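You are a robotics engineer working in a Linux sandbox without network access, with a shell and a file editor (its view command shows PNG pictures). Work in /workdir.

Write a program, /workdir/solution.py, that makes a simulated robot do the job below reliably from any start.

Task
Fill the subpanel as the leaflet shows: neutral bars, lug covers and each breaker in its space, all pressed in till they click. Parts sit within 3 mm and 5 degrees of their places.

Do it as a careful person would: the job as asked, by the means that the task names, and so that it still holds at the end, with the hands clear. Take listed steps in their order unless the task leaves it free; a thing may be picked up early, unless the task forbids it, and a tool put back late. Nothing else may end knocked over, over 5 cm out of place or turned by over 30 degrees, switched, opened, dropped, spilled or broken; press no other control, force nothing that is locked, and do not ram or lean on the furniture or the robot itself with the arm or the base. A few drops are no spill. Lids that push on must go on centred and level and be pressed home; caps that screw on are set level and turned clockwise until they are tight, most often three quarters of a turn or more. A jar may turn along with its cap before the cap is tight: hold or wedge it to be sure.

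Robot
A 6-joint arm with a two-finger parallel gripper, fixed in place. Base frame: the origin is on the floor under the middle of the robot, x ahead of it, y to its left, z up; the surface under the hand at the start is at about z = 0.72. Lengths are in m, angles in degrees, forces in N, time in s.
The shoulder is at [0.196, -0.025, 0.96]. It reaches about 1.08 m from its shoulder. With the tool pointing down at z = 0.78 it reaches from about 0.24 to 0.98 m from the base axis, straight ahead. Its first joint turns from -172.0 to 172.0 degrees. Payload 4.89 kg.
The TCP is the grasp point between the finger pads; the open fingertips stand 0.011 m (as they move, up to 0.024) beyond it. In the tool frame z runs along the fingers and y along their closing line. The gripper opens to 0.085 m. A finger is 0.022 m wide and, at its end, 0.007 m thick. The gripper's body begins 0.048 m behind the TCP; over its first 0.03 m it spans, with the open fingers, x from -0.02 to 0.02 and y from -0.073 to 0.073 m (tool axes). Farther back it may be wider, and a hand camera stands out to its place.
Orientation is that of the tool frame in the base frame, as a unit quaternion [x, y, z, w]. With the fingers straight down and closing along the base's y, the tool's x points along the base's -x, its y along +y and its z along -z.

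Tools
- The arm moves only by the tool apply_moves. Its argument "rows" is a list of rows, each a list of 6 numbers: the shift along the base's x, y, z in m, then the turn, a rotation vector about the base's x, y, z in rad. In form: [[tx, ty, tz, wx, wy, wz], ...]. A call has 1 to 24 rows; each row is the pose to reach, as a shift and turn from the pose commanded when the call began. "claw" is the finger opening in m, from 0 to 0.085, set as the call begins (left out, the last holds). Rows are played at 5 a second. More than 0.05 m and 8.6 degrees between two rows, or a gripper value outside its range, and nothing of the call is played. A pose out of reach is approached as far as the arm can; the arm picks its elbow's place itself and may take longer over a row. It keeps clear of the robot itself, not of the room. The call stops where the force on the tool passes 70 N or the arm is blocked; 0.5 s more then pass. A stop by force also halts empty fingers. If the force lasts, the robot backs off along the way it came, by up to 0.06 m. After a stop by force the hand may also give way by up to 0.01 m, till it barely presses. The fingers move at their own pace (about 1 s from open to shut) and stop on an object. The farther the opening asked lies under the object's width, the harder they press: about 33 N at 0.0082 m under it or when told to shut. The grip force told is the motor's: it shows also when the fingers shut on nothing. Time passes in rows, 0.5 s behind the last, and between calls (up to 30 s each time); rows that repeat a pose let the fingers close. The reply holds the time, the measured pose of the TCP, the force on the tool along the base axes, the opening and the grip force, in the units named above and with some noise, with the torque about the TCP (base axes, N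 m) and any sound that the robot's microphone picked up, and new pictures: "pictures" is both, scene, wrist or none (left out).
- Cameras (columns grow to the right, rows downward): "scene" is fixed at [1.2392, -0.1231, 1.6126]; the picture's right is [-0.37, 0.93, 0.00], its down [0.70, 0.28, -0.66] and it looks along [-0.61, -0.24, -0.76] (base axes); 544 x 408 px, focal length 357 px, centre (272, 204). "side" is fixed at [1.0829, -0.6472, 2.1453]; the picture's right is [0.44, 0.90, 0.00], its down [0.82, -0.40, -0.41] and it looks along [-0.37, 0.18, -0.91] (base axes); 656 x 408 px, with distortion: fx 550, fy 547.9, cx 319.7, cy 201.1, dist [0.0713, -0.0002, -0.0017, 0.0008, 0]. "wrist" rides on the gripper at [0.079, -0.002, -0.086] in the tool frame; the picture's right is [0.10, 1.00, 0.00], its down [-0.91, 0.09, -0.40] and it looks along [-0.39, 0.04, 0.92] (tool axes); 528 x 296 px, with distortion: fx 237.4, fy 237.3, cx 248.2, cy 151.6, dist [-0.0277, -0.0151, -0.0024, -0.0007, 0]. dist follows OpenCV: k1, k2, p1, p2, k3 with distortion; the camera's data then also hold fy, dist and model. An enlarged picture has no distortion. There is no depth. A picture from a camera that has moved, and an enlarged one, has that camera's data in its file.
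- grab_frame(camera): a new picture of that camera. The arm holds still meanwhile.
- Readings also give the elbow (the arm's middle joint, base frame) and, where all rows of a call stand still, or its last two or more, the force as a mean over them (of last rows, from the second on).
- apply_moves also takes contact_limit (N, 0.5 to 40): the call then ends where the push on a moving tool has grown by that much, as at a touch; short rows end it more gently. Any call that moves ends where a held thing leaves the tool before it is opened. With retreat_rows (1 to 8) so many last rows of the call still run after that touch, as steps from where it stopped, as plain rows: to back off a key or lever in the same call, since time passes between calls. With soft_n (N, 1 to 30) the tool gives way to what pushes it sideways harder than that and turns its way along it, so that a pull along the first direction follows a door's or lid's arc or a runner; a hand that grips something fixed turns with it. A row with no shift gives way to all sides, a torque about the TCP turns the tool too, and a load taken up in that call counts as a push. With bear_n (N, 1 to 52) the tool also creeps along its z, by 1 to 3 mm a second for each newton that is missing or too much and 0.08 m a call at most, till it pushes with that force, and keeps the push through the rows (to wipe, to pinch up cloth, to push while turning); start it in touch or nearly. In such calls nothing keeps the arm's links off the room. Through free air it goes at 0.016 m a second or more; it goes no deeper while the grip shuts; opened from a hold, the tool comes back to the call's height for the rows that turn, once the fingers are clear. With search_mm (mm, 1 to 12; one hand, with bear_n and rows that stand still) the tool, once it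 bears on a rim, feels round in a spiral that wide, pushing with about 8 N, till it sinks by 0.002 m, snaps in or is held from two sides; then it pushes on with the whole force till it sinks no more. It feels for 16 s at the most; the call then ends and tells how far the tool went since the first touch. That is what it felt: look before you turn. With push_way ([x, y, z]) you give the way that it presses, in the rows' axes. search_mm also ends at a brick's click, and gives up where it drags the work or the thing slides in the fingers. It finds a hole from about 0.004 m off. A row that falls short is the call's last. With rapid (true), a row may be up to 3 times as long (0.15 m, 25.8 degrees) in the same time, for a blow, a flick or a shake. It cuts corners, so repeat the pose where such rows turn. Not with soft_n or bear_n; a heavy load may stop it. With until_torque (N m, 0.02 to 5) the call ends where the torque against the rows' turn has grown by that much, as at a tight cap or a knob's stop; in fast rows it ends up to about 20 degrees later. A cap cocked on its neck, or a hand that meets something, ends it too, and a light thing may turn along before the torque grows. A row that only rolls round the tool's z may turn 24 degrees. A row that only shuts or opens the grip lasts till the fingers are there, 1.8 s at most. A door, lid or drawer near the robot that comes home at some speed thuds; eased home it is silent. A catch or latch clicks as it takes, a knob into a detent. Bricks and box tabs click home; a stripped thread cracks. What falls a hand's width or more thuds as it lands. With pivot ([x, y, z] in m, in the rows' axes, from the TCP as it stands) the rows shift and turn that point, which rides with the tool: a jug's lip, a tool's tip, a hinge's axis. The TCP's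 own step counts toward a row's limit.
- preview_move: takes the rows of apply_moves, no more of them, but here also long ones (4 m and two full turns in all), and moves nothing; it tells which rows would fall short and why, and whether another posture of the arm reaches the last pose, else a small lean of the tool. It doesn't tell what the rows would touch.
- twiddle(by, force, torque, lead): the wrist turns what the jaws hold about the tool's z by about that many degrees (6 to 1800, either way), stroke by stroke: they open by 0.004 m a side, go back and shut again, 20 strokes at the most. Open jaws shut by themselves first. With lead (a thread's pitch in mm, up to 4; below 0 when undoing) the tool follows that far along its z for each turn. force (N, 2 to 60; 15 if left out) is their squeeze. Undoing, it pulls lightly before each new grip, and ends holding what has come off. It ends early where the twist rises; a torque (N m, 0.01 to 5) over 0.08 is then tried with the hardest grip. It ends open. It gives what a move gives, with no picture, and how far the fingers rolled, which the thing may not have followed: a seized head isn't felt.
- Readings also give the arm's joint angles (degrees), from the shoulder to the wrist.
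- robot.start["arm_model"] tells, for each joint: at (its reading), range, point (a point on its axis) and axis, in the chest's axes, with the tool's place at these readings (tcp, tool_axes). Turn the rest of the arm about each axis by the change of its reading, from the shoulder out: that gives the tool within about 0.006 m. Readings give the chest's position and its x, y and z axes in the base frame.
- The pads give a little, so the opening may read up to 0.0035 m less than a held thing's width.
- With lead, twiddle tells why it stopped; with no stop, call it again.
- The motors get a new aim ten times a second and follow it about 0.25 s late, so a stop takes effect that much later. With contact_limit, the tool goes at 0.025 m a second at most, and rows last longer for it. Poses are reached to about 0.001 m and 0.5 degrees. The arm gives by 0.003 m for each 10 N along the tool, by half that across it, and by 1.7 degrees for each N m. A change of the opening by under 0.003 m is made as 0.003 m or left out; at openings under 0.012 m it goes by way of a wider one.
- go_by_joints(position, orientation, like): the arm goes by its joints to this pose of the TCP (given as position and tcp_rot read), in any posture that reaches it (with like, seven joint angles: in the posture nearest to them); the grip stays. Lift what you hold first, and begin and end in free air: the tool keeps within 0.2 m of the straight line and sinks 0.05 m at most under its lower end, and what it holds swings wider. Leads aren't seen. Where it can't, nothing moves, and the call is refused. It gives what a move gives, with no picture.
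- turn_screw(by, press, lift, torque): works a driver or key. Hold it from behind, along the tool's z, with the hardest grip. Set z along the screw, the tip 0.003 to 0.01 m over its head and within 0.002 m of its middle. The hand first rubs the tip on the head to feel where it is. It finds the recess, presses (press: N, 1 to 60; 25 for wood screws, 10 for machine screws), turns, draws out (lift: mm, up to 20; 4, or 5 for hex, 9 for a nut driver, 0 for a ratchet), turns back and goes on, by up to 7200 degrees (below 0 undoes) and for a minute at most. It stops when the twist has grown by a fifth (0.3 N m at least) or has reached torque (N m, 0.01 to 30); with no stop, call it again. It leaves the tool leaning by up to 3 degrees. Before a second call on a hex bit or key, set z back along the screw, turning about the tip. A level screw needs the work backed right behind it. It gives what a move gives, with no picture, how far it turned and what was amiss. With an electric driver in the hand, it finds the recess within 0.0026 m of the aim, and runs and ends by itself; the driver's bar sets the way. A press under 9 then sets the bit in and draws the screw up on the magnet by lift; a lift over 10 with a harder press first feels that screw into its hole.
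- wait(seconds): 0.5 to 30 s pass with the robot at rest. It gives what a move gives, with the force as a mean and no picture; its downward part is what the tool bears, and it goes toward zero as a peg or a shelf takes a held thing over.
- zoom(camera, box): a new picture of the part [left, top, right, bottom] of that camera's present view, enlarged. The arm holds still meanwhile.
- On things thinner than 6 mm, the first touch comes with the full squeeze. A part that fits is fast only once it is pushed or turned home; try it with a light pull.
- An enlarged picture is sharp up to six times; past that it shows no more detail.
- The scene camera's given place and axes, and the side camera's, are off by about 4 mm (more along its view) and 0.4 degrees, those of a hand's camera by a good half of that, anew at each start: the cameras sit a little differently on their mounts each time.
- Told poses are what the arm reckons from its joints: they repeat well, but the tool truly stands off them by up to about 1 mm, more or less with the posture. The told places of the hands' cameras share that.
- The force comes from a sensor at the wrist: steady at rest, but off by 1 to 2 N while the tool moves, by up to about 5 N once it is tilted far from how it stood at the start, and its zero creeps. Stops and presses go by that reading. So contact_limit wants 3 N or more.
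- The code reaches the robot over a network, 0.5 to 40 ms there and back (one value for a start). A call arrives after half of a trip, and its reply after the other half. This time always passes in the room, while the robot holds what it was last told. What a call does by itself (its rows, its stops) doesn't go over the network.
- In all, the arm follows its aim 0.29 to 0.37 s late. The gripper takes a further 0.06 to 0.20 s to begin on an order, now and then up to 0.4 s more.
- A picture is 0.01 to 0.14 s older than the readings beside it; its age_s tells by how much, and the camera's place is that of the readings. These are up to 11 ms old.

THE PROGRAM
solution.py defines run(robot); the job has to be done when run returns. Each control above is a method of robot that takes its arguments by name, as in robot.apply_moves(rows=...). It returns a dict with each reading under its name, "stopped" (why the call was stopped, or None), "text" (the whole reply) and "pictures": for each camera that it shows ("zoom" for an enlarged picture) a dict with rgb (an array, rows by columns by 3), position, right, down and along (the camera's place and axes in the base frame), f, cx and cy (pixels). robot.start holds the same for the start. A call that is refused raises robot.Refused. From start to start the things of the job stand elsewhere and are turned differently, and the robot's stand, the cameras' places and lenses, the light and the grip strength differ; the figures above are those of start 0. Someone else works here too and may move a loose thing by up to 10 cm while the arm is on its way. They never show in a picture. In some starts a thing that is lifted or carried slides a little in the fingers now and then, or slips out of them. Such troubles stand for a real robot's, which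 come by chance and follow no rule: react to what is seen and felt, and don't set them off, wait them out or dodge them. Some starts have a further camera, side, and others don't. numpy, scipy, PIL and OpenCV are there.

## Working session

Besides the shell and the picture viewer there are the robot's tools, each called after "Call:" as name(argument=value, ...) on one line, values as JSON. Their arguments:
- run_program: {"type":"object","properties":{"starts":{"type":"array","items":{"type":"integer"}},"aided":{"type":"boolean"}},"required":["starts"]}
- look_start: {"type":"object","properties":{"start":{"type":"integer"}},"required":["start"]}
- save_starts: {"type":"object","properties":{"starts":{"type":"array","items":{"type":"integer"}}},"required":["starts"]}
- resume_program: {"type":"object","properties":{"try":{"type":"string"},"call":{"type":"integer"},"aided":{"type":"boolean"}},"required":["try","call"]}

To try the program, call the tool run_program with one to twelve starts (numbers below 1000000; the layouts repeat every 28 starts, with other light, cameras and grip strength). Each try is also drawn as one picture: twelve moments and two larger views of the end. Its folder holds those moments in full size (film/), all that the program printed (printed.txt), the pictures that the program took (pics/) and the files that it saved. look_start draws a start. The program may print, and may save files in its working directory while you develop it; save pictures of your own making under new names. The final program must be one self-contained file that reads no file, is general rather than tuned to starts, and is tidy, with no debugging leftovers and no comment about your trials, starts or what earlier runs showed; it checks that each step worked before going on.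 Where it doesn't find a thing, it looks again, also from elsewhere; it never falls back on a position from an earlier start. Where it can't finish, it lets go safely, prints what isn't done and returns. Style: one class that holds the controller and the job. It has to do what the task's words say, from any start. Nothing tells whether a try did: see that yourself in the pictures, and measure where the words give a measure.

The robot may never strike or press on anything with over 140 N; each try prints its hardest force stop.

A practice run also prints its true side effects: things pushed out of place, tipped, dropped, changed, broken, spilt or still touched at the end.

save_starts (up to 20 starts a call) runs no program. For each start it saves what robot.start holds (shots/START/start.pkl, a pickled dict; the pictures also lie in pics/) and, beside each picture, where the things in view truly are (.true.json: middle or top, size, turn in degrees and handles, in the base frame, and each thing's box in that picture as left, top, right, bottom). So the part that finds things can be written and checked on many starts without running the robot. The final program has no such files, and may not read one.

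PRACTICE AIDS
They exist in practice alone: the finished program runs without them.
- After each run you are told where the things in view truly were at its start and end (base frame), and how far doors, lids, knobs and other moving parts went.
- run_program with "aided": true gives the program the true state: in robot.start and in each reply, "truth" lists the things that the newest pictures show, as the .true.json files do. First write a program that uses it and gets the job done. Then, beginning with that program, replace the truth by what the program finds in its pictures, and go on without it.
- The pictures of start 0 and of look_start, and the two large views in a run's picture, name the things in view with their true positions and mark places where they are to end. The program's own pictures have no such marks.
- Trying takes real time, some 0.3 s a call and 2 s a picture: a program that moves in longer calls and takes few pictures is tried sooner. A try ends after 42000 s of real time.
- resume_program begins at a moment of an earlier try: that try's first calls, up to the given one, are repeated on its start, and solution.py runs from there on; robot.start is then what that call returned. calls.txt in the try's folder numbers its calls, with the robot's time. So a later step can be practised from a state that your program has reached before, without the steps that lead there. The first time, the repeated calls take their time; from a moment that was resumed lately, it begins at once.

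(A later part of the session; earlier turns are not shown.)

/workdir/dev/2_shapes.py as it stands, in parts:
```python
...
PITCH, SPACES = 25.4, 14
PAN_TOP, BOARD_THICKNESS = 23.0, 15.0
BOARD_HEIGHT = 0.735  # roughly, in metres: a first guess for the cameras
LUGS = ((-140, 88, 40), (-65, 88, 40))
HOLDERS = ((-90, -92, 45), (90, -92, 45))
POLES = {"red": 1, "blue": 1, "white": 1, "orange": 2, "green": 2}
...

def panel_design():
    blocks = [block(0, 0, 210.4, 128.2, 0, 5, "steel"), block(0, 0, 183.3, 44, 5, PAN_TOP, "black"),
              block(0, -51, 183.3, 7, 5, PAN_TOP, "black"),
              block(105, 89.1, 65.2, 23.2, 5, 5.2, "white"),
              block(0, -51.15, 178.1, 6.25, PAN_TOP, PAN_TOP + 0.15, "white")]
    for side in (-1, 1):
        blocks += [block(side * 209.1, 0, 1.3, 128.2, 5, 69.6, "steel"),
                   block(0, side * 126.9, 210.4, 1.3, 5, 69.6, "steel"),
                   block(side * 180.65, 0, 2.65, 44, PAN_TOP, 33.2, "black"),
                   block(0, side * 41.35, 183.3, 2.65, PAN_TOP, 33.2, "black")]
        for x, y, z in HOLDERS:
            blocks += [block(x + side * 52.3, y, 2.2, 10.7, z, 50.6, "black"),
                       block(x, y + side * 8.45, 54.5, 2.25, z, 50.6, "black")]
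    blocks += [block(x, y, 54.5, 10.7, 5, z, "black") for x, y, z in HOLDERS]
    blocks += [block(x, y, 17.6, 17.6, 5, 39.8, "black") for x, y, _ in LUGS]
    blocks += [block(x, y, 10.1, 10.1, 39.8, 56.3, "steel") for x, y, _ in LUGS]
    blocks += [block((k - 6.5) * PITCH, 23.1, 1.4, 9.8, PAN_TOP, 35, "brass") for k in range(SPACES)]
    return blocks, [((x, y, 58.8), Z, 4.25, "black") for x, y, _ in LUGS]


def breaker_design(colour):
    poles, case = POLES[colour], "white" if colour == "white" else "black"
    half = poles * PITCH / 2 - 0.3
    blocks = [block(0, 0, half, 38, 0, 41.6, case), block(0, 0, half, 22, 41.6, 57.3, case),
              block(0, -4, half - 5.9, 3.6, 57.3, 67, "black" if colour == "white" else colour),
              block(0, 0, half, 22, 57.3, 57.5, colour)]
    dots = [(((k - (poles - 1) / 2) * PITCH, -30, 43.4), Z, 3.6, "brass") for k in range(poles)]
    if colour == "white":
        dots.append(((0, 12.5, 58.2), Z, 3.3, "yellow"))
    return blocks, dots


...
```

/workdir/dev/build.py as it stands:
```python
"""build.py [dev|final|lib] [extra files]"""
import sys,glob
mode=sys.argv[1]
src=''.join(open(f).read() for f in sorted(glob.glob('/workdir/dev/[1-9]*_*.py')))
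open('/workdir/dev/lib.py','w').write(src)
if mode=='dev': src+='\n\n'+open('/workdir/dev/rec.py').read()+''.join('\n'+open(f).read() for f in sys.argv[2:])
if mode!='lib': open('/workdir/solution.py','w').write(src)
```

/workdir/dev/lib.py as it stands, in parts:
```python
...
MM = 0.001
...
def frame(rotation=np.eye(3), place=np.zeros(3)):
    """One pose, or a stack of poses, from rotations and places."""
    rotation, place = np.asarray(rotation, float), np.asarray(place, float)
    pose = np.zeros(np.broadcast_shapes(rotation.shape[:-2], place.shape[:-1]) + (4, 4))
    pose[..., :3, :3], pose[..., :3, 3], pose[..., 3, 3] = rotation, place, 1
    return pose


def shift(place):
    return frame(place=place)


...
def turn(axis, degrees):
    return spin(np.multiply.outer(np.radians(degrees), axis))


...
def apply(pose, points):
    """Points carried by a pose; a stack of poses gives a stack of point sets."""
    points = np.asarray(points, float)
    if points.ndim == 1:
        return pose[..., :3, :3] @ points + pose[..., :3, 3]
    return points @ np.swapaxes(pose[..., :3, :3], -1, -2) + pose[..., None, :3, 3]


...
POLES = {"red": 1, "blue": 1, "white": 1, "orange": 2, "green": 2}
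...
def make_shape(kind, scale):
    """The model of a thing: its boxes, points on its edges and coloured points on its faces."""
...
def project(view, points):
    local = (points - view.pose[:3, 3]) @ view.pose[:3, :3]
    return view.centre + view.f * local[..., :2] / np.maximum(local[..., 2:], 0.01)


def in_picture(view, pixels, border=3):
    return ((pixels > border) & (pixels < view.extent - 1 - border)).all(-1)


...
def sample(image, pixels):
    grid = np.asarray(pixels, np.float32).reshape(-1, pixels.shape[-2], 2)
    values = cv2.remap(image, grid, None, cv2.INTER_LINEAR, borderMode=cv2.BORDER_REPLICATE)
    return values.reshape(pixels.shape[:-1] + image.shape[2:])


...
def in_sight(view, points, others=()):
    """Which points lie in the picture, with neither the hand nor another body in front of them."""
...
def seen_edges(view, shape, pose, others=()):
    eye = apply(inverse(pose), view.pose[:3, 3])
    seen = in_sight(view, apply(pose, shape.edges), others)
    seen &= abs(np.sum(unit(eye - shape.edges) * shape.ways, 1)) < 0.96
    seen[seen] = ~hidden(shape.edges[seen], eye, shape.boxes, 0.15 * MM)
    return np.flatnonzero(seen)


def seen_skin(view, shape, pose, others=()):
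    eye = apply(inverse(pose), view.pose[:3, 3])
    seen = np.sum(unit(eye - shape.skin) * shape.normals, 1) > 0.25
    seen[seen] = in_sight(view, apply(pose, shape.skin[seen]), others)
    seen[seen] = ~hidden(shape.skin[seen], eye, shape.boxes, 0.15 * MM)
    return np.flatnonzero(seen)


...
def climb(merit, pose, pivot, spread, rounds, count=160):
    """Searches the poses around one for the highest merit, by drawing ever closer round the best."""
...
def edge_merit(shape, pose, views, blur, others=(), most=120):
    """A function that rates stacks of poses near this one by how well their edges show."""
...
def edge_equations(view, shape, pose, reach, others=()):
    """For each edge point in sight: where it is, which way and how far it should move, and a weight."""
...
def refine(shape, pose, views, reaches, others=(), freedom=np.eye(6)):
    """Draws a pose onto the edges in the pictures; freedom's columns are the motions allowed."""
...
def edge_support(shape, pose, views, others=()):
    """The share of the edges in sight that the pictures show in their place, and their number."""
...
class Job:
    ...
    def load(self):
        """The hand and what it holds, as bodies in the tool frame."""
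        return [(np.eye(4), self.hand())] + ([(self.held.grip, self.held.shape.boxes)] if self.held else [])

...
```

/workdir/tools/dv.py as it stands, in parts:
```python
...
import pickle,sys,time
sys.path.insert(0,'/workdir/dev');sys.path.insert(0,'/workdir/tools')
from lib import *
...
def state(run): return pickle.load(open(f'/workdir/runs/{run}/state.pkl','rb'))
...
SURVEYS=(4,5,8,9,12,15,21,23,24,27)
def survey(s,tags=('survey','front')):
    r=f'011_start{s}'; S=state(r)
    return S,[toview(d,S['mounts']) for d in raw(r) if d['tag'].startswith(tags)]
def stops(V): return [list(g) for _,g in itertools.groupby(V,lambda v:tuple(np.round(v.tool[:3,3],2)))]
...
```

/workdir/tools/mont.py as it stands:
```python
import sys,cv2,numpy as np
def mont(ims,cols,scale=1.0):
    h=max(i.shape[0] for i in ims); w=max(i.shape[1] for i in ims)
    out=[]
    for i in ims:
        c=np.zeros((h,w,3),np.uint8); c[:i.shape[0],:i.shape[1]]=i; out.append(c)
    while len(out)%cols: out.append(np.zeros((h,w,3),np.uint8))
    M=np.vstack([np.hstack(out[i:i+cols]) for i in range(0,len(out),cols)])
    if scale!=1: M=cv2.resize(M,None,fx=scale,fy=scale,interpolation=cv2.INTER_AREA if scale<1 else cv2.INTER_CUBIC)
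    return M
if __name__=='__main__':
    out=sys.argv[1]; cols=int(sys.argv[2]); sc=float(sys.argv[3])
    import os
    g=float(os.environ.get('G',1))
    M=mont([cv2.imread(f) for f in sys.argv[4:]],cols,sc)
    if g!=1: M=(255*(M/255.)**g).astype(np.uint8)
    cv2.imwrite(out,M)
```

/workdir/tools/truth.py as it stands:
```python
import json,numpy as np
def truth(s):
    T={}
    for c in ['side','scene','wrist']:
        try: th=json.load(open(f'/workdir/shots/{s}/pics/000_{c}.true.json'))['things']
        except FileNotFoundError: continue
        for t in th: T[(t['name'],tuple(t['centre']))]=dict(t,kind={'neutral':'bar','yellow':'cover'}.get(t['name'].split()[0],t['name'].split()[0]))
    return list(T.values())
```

View /workdir/view/a.png

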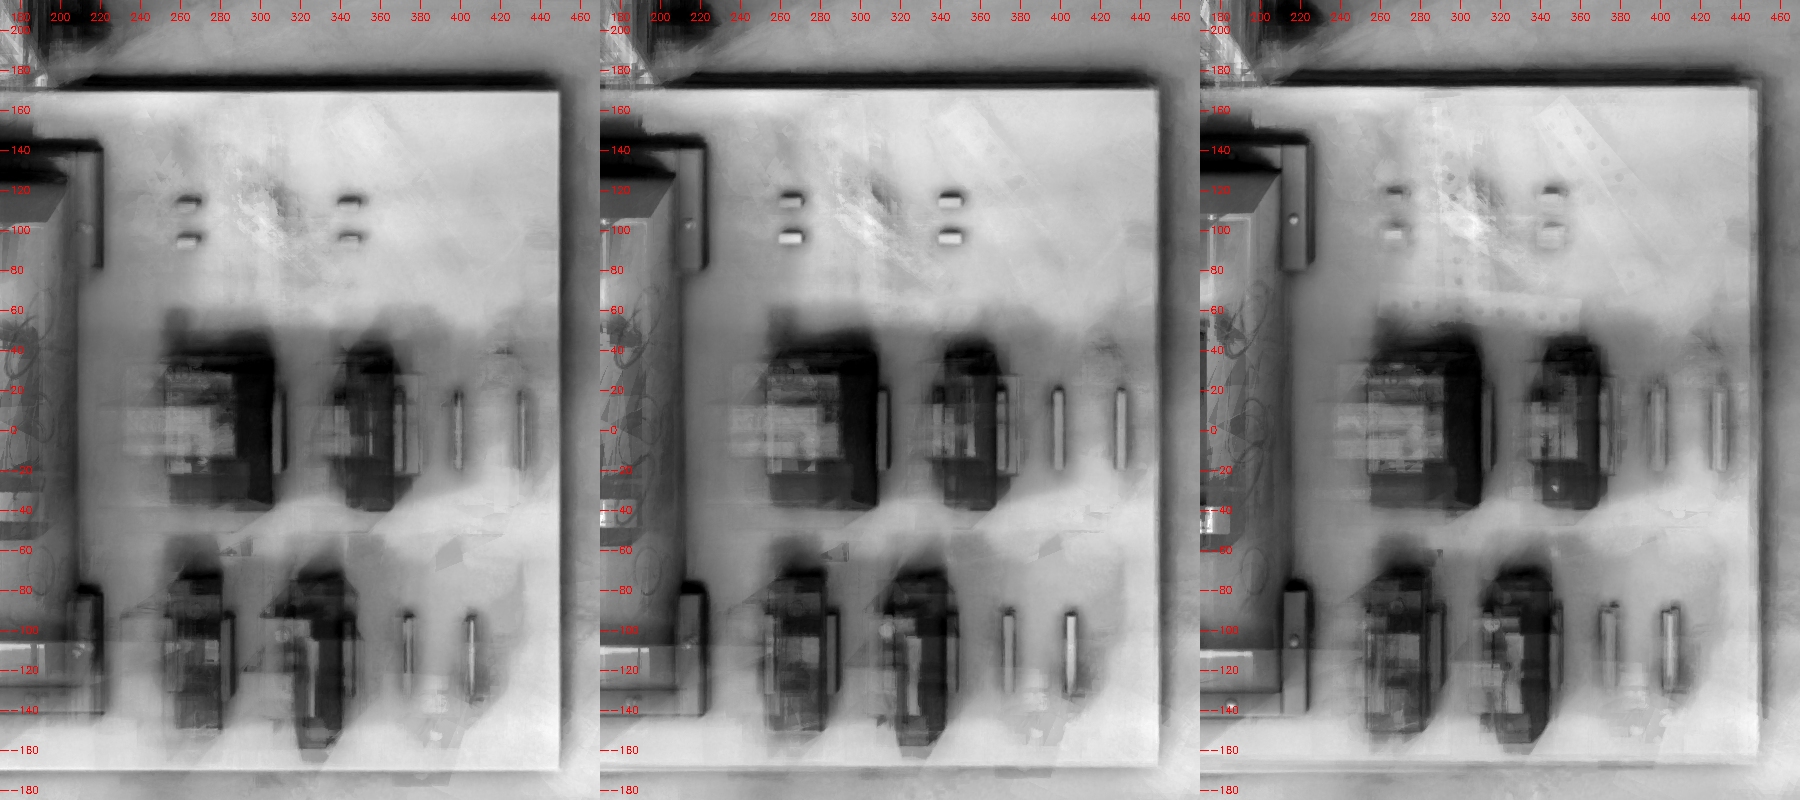

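```bash
cd /workdir
cat > tools/gt.py <<'E'
import sys; sys.path.insert(0,'/workdir/tools')
from dv import *
out={}
for s in SURVEYS:
    S,V=survey(s); res=[]
    for t in truth(s):
        sh=make_shape(t['kind'],S['scale']); c=np.array(t['centre'])-1.3*MM*Z
        W=[v for v in V if in_picture(v,project(v,c),-20)]
        if t['tilt'] in(0,180): C=[turn(Z,t['yaw'])@turn(X,t['tilt'])]
        else: C=[turn(Z,y)@turn(Y,g*t['tilt']) for y in range(0,360,8) for g in((1,-1) if t['kind'] in POLES else (1,))]
        C=[frame(R,c-R@sh.centre) for R in C]
        sc=[edge_merit(sh,P,W,2*MM)(P[None])[0] for P in C]
        best=[]
        for i in np.argsort(sc)[::-1][:6]:
            P=C[i]
            if t['tilt']:
                for b in (2*MM,MM): P=climb(edge_merit(sh,P,W,b),P,c,np.r_[[.7*MM]*3,[b*60]*3],5)
            P=refine(sh,P,W,(2,1.5,1,1)); best.append((edge_support(sh,P,W)[0],P))
        q,P=max(best,key=lambda x:x[0]); res.append((t['kind'],P,q,t['tilt'],(apply(P,sh.centre)-t['centre'])*1000,np.degrees(np.arccos(P[2,2]))))
    out[s]=res
    up=[r for r in res if r[3]==0 and r[0] in POLES]
    print(s,'foot',np.array([(r[1][2,3]-S['panel'][2,3])*1000 for r in up]).round(1),'err',np.mean([r[4] for r in up],0),np.std([r[4] for r in up],0))
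    print('    ',' '.join('%s%d/%d:%.2f'%(r[0][:2],r[3],r[5],r[2]) for r in res))
pickle.dump(out,open('/workdir/tools/gt.pkl','wb'))
E
time python3 tools/gt.py
```

```text
4 foot [ 0.9  0.7  0.8  1.   1.2  1.3  0.9  0.7 -0.2] err [-0.44 -0.16 -0.58] [0.27 0.46 0.41]
     ba90/81:0.30 ba0/1:0.68 co0/0:0.85 co90/90:0.89 or0/0:0.68 re0/0:0.80 re90/92:0.72 wh89/89:0.68 bl0/0:0.74 bl0/0:0.64 re0/0:0.75 bl0/0:0.66 wh0/0:0.78 re0/0:0.73 bl0/0:0.68 gr90/90:0.66
5 foot [0.1 1.2 1.  1.7 0.8 0.7 0.9 0.8 1.2 0.6] err [ 0.03 -0.33 -0.96] [0.32 0.3  0.41]
     ba90/112:0.25 ba0/0:0.64 co0/0:0.73 co33/33:0.82 or0/0:0.65 re0/0:0.61 re0/0:0.73 wh90/89:0.64 bl0/0:0.57 bl0/0:0.70 re0/0:0.61 bl0/0:0.67 wh89/86:0.69 re0/0:0.71 bl0/0:0.67 gr0/0:0.62
8 foot [1.3 1.  1.2 1.  1.3 1.  0.8 0.9 1.1] err [-0.06 -0.02 -0.72] [0.32 0.32 0.16]
     ba90/87:0.16 ba0/1:0.77 co0/0:0.80 co0/0:0.79 or0/0:0.69 re0/0:0.66 re0/0:0.69 wh99/96:0.75 bl0/0:0.72 bl93/91:0.72 re0/0:0.72 bl0/0:0.68 wh90/90:0.70 re0/0:0.76 bl0/0:0.74 gr0/0:0.77
9 foot [1.  1.8 1.4 0.5 1.4 0.4 1.4] err [ 0.13  0.66 -0.76] [0.37 0.28 0.49]
     ba0/3:0.51 ba90/80:0.25 co0/0:0.78 co90/89:0.88 or0/0:0.64 re0/0:0.71 re0/0:0.74 wh81/79:0.71 bl0/0:0.69 bl90/88:0.70 re0/0:0.64 bl90/89:0.75 wh0/0:0.79 re105/107:0.72 bl0/0:0.53 gr90/89:0.56
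12 foot [ 0.7  0.9  1.3 -0.4  1.3  0.7  0.5  0.9 -0.1 -0.6] err [-0.53 -0.48 -0.54] [0.36 0.59 0.65]
     ba0/0:0.70 ba0/4:0.60 co0/0:0.73 co90/89:0.82 or0/0:0.67 re0/0:0.66 re0/0:0.60 wh90/88:0.72 bl0/0:0.62 bl0/0:0.70 re0/0:0.57 bl0/0:0.73 wh0/0:0.74 re74/73:0.62 bl0/0:0.68 gr0/0:0.61
15 foot [ 0.4 -0.1  0.5  0.3  0.6  0.8  1.4  0.7  0.8] err [-0.08 -0.12 -0.36] [0.24 0.28 0.39]
     ba0/2:0.68 ba0/1:0.76 co0/0:0.81 co0/0:0.83 or0/0:0.71 re90/91:0.67 re0/0:0.71 wh90/91:0.63 bl0/0:0.66 bl0/0:0.79 re0/0:0.64 bl0/0:0.62 wh111/109:0.67 re0/0:0.73 bl0/0:0.67 gr0/0:0.66
21 foot [2.1 2.  1.8 0.6 1.  2.1 1.1 1. ] err [ 0.03  0.73 -0.6 ] [0.37 0.19 0.55]
     ba0/1:0.62 ba0/3:0.57 co0/1:0.81 co90/89:0.81 or0/0:0.62 re0/0:0.66 re0/0:0.63 wh90/91:0.61 bl0/0:0.61 bl77/75:0.57 re0/0:0.49 bl0/0:0.70 wh90/92:0.72 re101/99:0.76 bl0/0:0.58 gr0/0:0.59
23 foot [1.4 1.2 1.5 0.4 0.4 1.1 0.8 0.1 0.9 1.2] err [-0.01  0.59 -0.65] [0.22 0.3  0.44]
     ba90/75:0.29 ba90/110:0.24 co0/0:0.67 co90/89:0.69 or0/0:0.69 re0/0:0.65 re0/0:0.74 wh0/0:0.79 bl0/0:0.61 bl71/69:0.60 re0/0:0.71 bl0/0:0.58 wh0/0:0.78 re90/92:0.67 bl0/0:0.69 gr0/0:0.67
24 foot [0.6 0.6 0.6 0.5 1.4 1.5 0.1 0.6 0.4 1.1 0.2] err [ 0.84  0.55 -1.2 ] [0.31 0.4  0.43]
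     ba90/89:0.14 ba90/72:0.43 co0/0:0.76 co180/177:0.70 or0/0:0.72 re0/0:0.72 re0/0:0.66 wh0/0:0.74 bl0/0:0.66 bl100/100:0.65 re0/0:0.62 bl0/0:0.72 wh0/0:0.76 re0/0:0.63 bl0/0:0.66 gr0/0:0.71
27 foot [ 0.4  1.  -0.1  1.1  1.   0.9  0.5  0.8  0.4  0.6] err [ 0.18 -0.8  -1.03] [0.36 0.24 0.35]
     ba90/109:0.28 ba0/1:0.64 co180/177:0.75 co0/1:0.72 or0/0:0.62 re0/0:0.63 re0/0:0.64 wh90/91:0.63 bl0/0:0.58 bl107/109:0.72 re0/0:0.61 bl0/0:0.58 wh0/0:0.73 re0/0:0.61 bl0/0:0.71 gr0/0:0.72
real	0m39.075s
user	0m38.316s
sys	0m0.369s
```

```bash
cd /workdir && sed -i "s/turn(Z,y)@turn(Y,g\*t\['tilt'\])/turn(Z,y)@turn(X if t['kind']=='bar' else Y,g*t['tilt'])/" tools/gt.py && python3 tools/gt.py | grep -o "ba90[^ ]*" | tr '\n' ' '; cat > tools/lines.py <<'E'
import sys; sys.path.insert(0,'/workdir/tools')
from dv import *
import collections
G=pickle.load(open('/workdir/tools/gt.pkl','rb'))
acc=collections.defaultdict(list)
def add(name,sh,P,V,others=(),sym=(0,)):
    for v in V:
        ch=seen_edges(v,sh,P,others)
        if len(ch)<3: continue
        pts,ways,gaps,w=edge_equations(v,sh,P,1.5*MM,others); ways=ways@P[:3,:3]
        for e,d,wy,g,ww in zip(sh.edges[ch]/sh.size,sh.ways[ch],ways,gaps/sh.size,w):
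            ax=abs(d).argmax()
            if abs(d[ax])<.999: continue
            e=e.copy(); wy=wy.copy()
            for k in sym:
                if e[k]<0: e[k]*=-1; wy[k]*=-1
            e[ax]=np.nan
            acc[name,str(np.round(e,1))].append(np.r_[wy,g,ww])
for s in SURVEYS:
    S,V=survey(s); shs=[make_shape(r[0],S['scale']) for r in G[s]]
    if sys.argv[1]=='parts':
      for i,r in enumerate(G[s]):
        oth=[(q[1],shs[k].boxes) for k,q in enumerate(G[s]) if k!=i]
        add({'red':'single','blue':'single','white':'single','orange':'double','green':'double'}.get(r[0],r[0]),shs[i],r[1],V,oth,(0,) if r[0] in POLES else (0,1))
    else:
        S,V=survey(s,('panel',)); add('panel',make_shape('panel',S['scale']),S['panel'],V)
for k in sorted(acc):
    a=np.array(acc[k])
    if len(a)<int(sys.argv[2]): continue
    A,g,w=a[:,:3],a[:,3],a[:,4]; x=np.zeros(3)
    for _ in range(8): ww=w/(1+((g-A@x)/.4)**2); N=A.T*ww@A; x=np.linalg.solve(N+np.eye(3)*.003*ww.sum(),A.T@(ww*g))
    print(k[0],k[1],x,'w%.2f'%w.mean(),len(a))
E
python3 tools/lines.py parts 700; python3 - <<'E'
import sys; sys.path.insert(0,'/workdir/tools')
from dv import *
for k in ('bar','cover','red','green'):
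    print(k,np.mean([np.array([t['size'] for t in truth(s) if t['kind']==k][0])/truth(s)[0]['size'][0]*100 for s in range(28)],0))
print(sorted(round((t['foot_top_z'][0]-max(u['foot_top_z'][0] for u in truth(s) if u['tilt']==0))/truth(s)[0]['size'][0]*100,1) for s in range(28) for t in truth(s) if t['kind']=='cover' and t['tilt'] in(0,90,180))[:20])
E
```

```text
ba90/87:0.73 ba90/95:0.65 ba90/85:0.71 ba90/88:0.68 ba90/89:0.77 ba90/98:0.62 ba90/93:0.65 ba90/87:0.60 ba90/79:0.66 bar [50.  6. nan] [ 0.07 -0.03 -0.  ] w0.27 2305
bar [50. nan  0.] [-0.08 -0.    0.19] w0.15 700
bar [50. nan 18.] [-0.13 -0.    0.  ] w0.26 887
bar [nan  6.  0.] [-0.   -0.06 -0.01] w0.19 6121
bar [nan  6. 18.] [-0.   -0.08  0.  ] w0.30 7344
cover [ nan 13.5  0. ] [-0.   -0.    0.11] w0.29 2185
cover [ nan 13.5 23. ] [ 0.   -0.08 -0.21] w0.33 2744
cover [13.5  nan  0. ] [-0.07  0.   -0.03] w0.31 2441
cover [13.5  nan 23. ] [-0.05  0.    0.04] w0.37 3029
cover [13.5 13.5  nan] [-0.1   0.02  0.  ] w0.32 6453
double [  nan -22.   57.3] [ 0.    0.2  -0.24] w0.22 1403
double [  nan -38.   41.6] [ 0.    0.03 -0.03] w0.31 1561
double [ 25.1 -38.    nan] [-0.01  0.07 -0.  ] w0.33 1906
double [ nan -0.4 67. ] [ 0.   -0.01  0.26] w0.37 981
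double [ nan -38.   0.] [-0.    0.04  0.56] w0.21 1172
double [ nan -7.6 67. ] [ 0.   -0.06 -0.43] w0.33 988
double [ nan 22.  57.3] [ 0.   -0.09  0.29] w0.21 1400
double [ nan 38.  41.6] [-0.   -0.02 -0.05] w0.36 1463
double [25.1  nan  0. ] [-0.22 -0.    0.12] w0.21 2004
double [25.1  nan 41.6] [-0.07 -0.   -0.29] w0.28 1710
double [25.1  nan 57.3] [-0.12 -0.    0.03] w0.30 2338
double [25.1 38.   nan] [ 0.04 -0.11  0.  ] w0.35 1475
double [nan 38.  0.] [-0.   -0.09  0.92] w0.22 840
single [  nan -22.   41.6] [0.   0.06 0.01] w0.25 2059
single [  nan -22.   57.3] [-0.    0.12 -0.01] w0.25 3450
single [  nan -38.   41.6] [ 0.    0.06 -0.13] w0.30 3753
single [ 12.4 -22.    nan] [-0.14 -0.06  0.  ] w0.33 2573
single [ 12.4 -38.    nan] [-0.11  0.   -0.  ] w0.33 8278
single [ 3.6  nan 43.4] [-0.16 -0.   -0.11] w0.30 894
single [ 6.5  nan 57.3] [-0.05  0.    0.21] w0.28 864
single [ 6.5  nan 67. ] [-0.02  0.   -0.06] w0.29 1761
single [ 6.5 -0.4  nan] [0.11 0.15 0.  ] w0.24 1445
single [ 6.5 -7.6  nan] [-0.16  0.14  0.  ] w0.20 1543
single [ nan -0.4 67. ] [ 0.   -0.09 -0.01] w0.30 1663
single [ nan -38.   0.] [0.   0.04 0.45] w0.24 2897
single [ nan -7.6 57.3] [ 0.    0.19 -0.31] w0.16 948
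single [ nan -7.6 67. ] [-0.    0.02 -0.42] w0.27 1632
single [ nan 22.  41.6] [-0.   -0.07 -0.11] w0.24 1536
single [ nan 22.  57.3] [-0.   -0.09 -0.18] w0.26 3538
single [ nan 38.  41.6] [ 0.   -0.06 -0.14] w0.31 3735
single [12.4  nan  0. ] [-0.12  0.    0.04] w0.28 15539
single [12.4  nan 41.6] [-0.02  0.   -0.15] w0.30 9133
single [12.4  nan 57.3] [-0.04 -0.    0.02] w0.29 13378
single [12.4 22.   nan] [-0.14  0.04  0.  ] w0.34 2565
single [12.4 38.   nan] [-0.08 -0.01  0.  ] w0.35 7772
single [nan 38.  0.] [-0.   -0.13  0.35] w0.21 2239
bar [100.    12.02  18.05]
cover [27.07 27.07 23.  ]
red [24.85 76.   68.27]
green [50.22 76.   68.27]
[-16.0, -16.0, -15.8, -15.5, -15.3, -15.2, -15.2, -15.2, -15.1, -15.1, -15.0, -14.9, -14.7, -14.6, -14.6, -14.4, 0.0, 0.0, 0.0, 0.0]
```

```bash
cd /workdir && python3 - <<'E'
p='dev/2_shapes.py'; s=open(p).read()
s=s.replace("PAN_TOP, BOARD_THICKNESS = 23.0, 15.0","PAN_TOP, BOARD_THICKNESS = 22.0, 15.0").replace("88, 40), (-65, 88, 40)","88, 39), (-65, 88, 39)").replace("(-90, -92, 45), (90, -92, 45)","(-90, -92, 44), (90, -92, 44)")
a=s.index('def panel_design'); b=s.index('def breaker_design'); t=s[a:b]
for x,y in ((', 5,',', 4,'),('5.2,','4.2,'),('64.2,','65.2,'),('69.6','68.6'),('33.2','32.2'),('50.6','49.6'),('39.8','38.8'),('56.3','55.3'),(' 35,',' 34,'),('58.8','57.8')): t=t.replace(x,y)
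s=s[:a]+t+s[b:]; open(p,'w').write(s); print(t)
p='tools/dv.py'; s=open(p).read()
s=s.replace("r=f'011_start{s}'; S=state(r)\n","r=f'011_start{s}'; S=state(r); S['panel']=shift(S['scale']*MM*Z)@S['panel']\n"); open(p,'w').write(s)
E
python3 dev/build.py lib; cat > tools/cs.py <<'E'
import sys; sys.path.insert(0,'/workdir/tools')
from dv import *
import collections
G=pickle.load(open('/workdir/tools/gt.pkl','rb'))
M=np.array([[1,-1,0],[0,-1,1],[1/3,1/3,1/3]])
acc=collections.defaultdict(list)
for s in SURVEYS:
    S,V=survey(s,('panel',)); sh=make_shape('panel',S['scale']); ref=[]
    for v in V:
        c=seen_skin(v,sh,S['panel']); c=c[(sh.paints[c]=='steel')&(sh.skin[c,2]<.005)&(sh.normals[c,2]>.9)]
        if len(c): ref.append(sample(v.log,project(v,apply(S['panel'],sh.skin[c]))))
    ref=np.median(np.vstack(ref)@M.T,0)
    S,V=survey(s); shs=[make_shape(r[0],S['scale']) for r in G[s]]; B=[(q[1],shs[k].boxes) for k,q in enumerate(G[s])]+[(S['panel'],sh.boxes)]
    for i,r in enumerate(G[s]):
        for v in V:
            c=seen_skin(v,shs[i],r[1],B[:i]+B[i+1:])
            if len(c):
                f=sample(v.log,project(v,apply(r[1],shs[i].skin[c])))@M.T-ref
                for p,x,n in zip(shs[i].paints[c],f,shs[i].normals[c]@r[1][2,:3]): acc[p if not(r[0]=='bar' and p=='black') else 'hole'].append(np.r_[x,n,s])
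    rng=np.random.default_rng(0)
    for name,lo,hi in(('board',[.23,-.15,0],[.41,.15,0]),('table',[.25,-.2,-.014],[.58,.33,-.014])):
        p=rng.uniform(lo,hi,(300,3)); p[::2,0]*=-1
        if name=='table': p=p[(abs(p[:,0])>.46)|(p[:,1]>.18)]
        p=apply(S['panel'],p)
        for v in V:
            m=in_sight(v,p,B)
            if m.any(): acc[name]+=[np.r_[x,1,s] for x in sample(v.log,project(v,p[m]))@M.T-ref]
    b=np.array(acc['board']); t=np.array(acc['table']); b=b[b[:,4]==s,:3]; t=t[t[:,4]==s,:3]
    print(s,'ref',ref,'board',np.median(b,0),b.std(0),'table',np.median(t,0),t.std(0))
acc={k:np.array(v) for k,v in acc.items()}; pickle.dump(acc,open('/tmp/cs.pkl','wb'))
cols=dict(black=(0,0,0),white=(220,180,220),steel=(200,200,0),red=(0,0,255),blue=(255,0,0),green=(0,160,0),orange=(0,128,255),yellow=(0,220,220),brass=(40,100,130),board=(120,170,255),table=(130,130,130),hole=(130,0,130))
im=np.full((700,1400,3),255,np.uint8)
for k,a in acc.items():
    for top in (1,0):
        b=a[(a[:,3]>.7)==top,:3]
        if len(b): print(k,top,len(b),np.median(b,0),np.percentile(b,5,0),np.percentile(b,95,0))
    for x in a[np.random.permutation(len(a))[:900]]:
        cv2.circle(im,(int(300+x[0]*300),int(220-x[1]*260)),1,cols[k],-1); cv2.circle(im,(int(1180+x[1]*260),int(260-x[2]*260)),1,cols[k],-1)
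cv2.imwrite('/workdir/view/a.png',im)
E
python3 tools/cs.py
```

```text
def panel_design():
    blocks = [block(0, 0, 210.4, 128.2, 0, 4, "steel"), block(0, 0, 183.3, 44, 4, PAN_TOP, "black"),
              block(0, -51, 183.3, 7, 4, PAN_TOP, "black"),
              block(105, 89.1, 65.2, 23.2, 4, 4.2, "white"),
              block(0, -51.15, 178.1, 6.25, PAN_TOP, PAN_TOP + 0.15, "white")]
    for side in (-1, 1):
        blocks += [block(side * 209.1, 0, 1.3, 128.2, 4, 68.6, "steel"),
                   block(0, side * 126.9, 210.4, 1.3, 4, 68.6, "steel"),
                   block(side * 180.65, 0, 2.65, 44, PAN_TOP, 32.2, "black"),
                   block(0, side * 41.35, 183.3, 2.65, PAN_TOP, 32.2, "black")]
        for x, y, z in HOLDERS:
            blocks += [block(x + side * 52.3, y, 2.2, 10.7, z, 49.6, "black"),
                       block(x, y + side * 8.45, 54.5, 2.25, z, 49.6, "black")]
    blocks += [block(x, y, 54.5, 10.7, 4, z, "black") for x, y, z in HOLDERS]
    blocks += [block(x, y, 17.6, 17.6, 4, 38.8, "black") for x, y, _ in LUGS]
    blocks += [block(x, y, 10.1, 10.1, 38.8, 55.3, "steel") for x, y, _ in LUGS]
    blocks += [block((k - 6.5) * PITCH, 23.1, 1.4, 9.8, PAN_TOP, 34, "brass") for k in range(SPACES)]
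    return blocks, [((x, y, 57.8), Z, 4.25, "black") for x, y, _ in LUGS]



4 ref [ 0.06 -0.05  4.94] board [ 0.2  -0.37  0.1 ] [0.03 0.05 0.31] table [ 0.14 -0.25  0.12] [0.02 0.03 0.12]
5 ref [-0.02 -0.06  4.49] board [ 0.17 -0.34  0.21] [0.02 0.05 0.29] table [ 0.1  -0.16  0.39] [0.01 0.02 0.1 ]
8 ref [-0.01 -0.02  4.69] board [ 0.17 -0.23  0.32] [0.01 0.03 0.31] table [ 0.17 -0.16  0.25] [0.02 0.02 0.12]
9 ref [ 0.05 -0.03  4.38] board [ 0.22 -0.28  0.25] [0.03 0.04 0.27] table [ 0.24 -0.08  0.19] [0.02 0.01 0.13]
12 ref [ 0.02 -0.07  4.79] board [ 0.22 -0.33  0.09] [0.03 0.05 0.3 ] table [ 0.1  -0.26  0.27] [0.02 0.03 0.14]
15 ref [ 0.01 -0.03  4.66] board [ 0.26 -0.27  0.19] [0.03 0.04 0.29] table [ 0.08 -0.24  0.23] [0.01 0.02 0.11]
21 ref [ 0.07 -0.05  4.78] board [ 0.16 -0.29  0.19] [0.02 0.04 0.25] table [ 0.1  -0.31  0.21] [0.01 0.03 0.16]
23 ref [ 0.02 -0.02  4.82] board [ 0.18 -0.27  0.32] [0.03 0.03 0.29] table [ 0.16 -0.19  0.24] [0.02 0.02 0.12]
24 ref [ 0.02 -0.03  4.71] board [ 0.2  -0.18  0.12] [0.03 0.04 0.31] table [ 0.19 -0.18  0.21] [0.02 0.03 0.15]
27 ref [ 0.04 -0.07  4.58] board [ 0.2  -0.23  0.29] [0.02 0.04 0.34] table [ 0.13 -0.41  0.24] [0.02 0.04 0.11]
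steel 1 5326 [0.   0.   0.75] [-0.05 -0.07  0.09] [0.06 0.05 1.  ]
steel 0 3805 [ 0.19 -0.21 -0.13] [ 0.12 -0.28 -0.41] [ 0.23 -0.1   0.12]
hole 1 513 [ 0.03 -0.   -0.15] [ 0.   -0.05 -0.6 ] [0.06 0.04 0.13]
hole 0 317 [ 0.21 -0.24 -0.45] [ 0.18 -0.31 -0.78] [ 0.25 -0.15 -0.23]
brass 1 984 [ 0.18 -0.49  0.36] [ 0.07 -0.67 -0.18] [ 0.32 -0.33  0.64]
brass 0 113 [ 0.28 -0.39 -0.19] [ 0.21 -0.59 -0.63] [ 0.37 -0.25 -0.05]
yellow 1 5801 [ 0.14 -0.74  0.45] [-0.07 -1.43  0.05] [ 0.23 -0.41  0.64]
yellow 0 5464 [ 0.24 -0.87 -0.25] [ 0.12 -1.26 -0.66] [ 0.33 -0.43  0.24]
black 1 19108 [ 0.03 -0.01 -0.31] [ 0.01 -0.04 -0.77] [0.08 0.02 0.08]
black 0 30099 [ 0.15 -0.14 -0.74] [ 0.07 -0.22 -1.07] [ 0.24 -0.03 -0.41]
orange 1 2085 [ 0.53 -0.43  0.21] [ 0.31 -0.76 -0.13] [ 0.79 -0.17  0.49]
orange 0 76 [ 0.69 -0.53 -0.41] [ 0.54 -0.88 -0.6 ] [ 0.87 -0.18 -0.16]
red 1 4313 [0.76 0.04 0.04] [ 0.28 -0.16 -0.36] [1.21 0.35 0.41]
red 0 646 [ 0.77 -0.1  -0.53] [ 0.38 -0.23 -0.86] [ 1.25  0.36 -0.16]
white 1 8641 [ 0.02 -0.05  0.69] [-0.03 -0.07  0.42] [ 0.07 -0.02  0.85]
white 0 4082 [ 0.1  -0.09 -0.09] [ 0.04 -0.17 -0.52] [ 0.19 -0.05  0.32]
blue 1 3922 [-0.21  0.36  0.13] [-0.47  0.1  -0.24] [-0.03  0.49  0.47]
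blue 0 735 [-0.21  0.38 -0.41] [-0.49  0.16 -0.8 ] [-0.    0.51  0.07]
green 1 1603 [-0.54 -0.48  0.01] [-0.76 -0.77 -0.3 ] [-0.25 -0.2   0.48]
green 0 463 [-0.22 -0.38 -0.71] [-0.63 -0.6  -1.  ] [ 0.01 -0.22 -0.36]
board 1 12463 [ 0.19 -0.27  0.21] [ 0.15 -0.38 -0.45] [ 0.26 -0.17  0.56]
table 1 8202 [ 0.13 -0.21  0.23] [ 0.07 -0.42 -0.  ] [ 0.24 -0.08  0.43]
```

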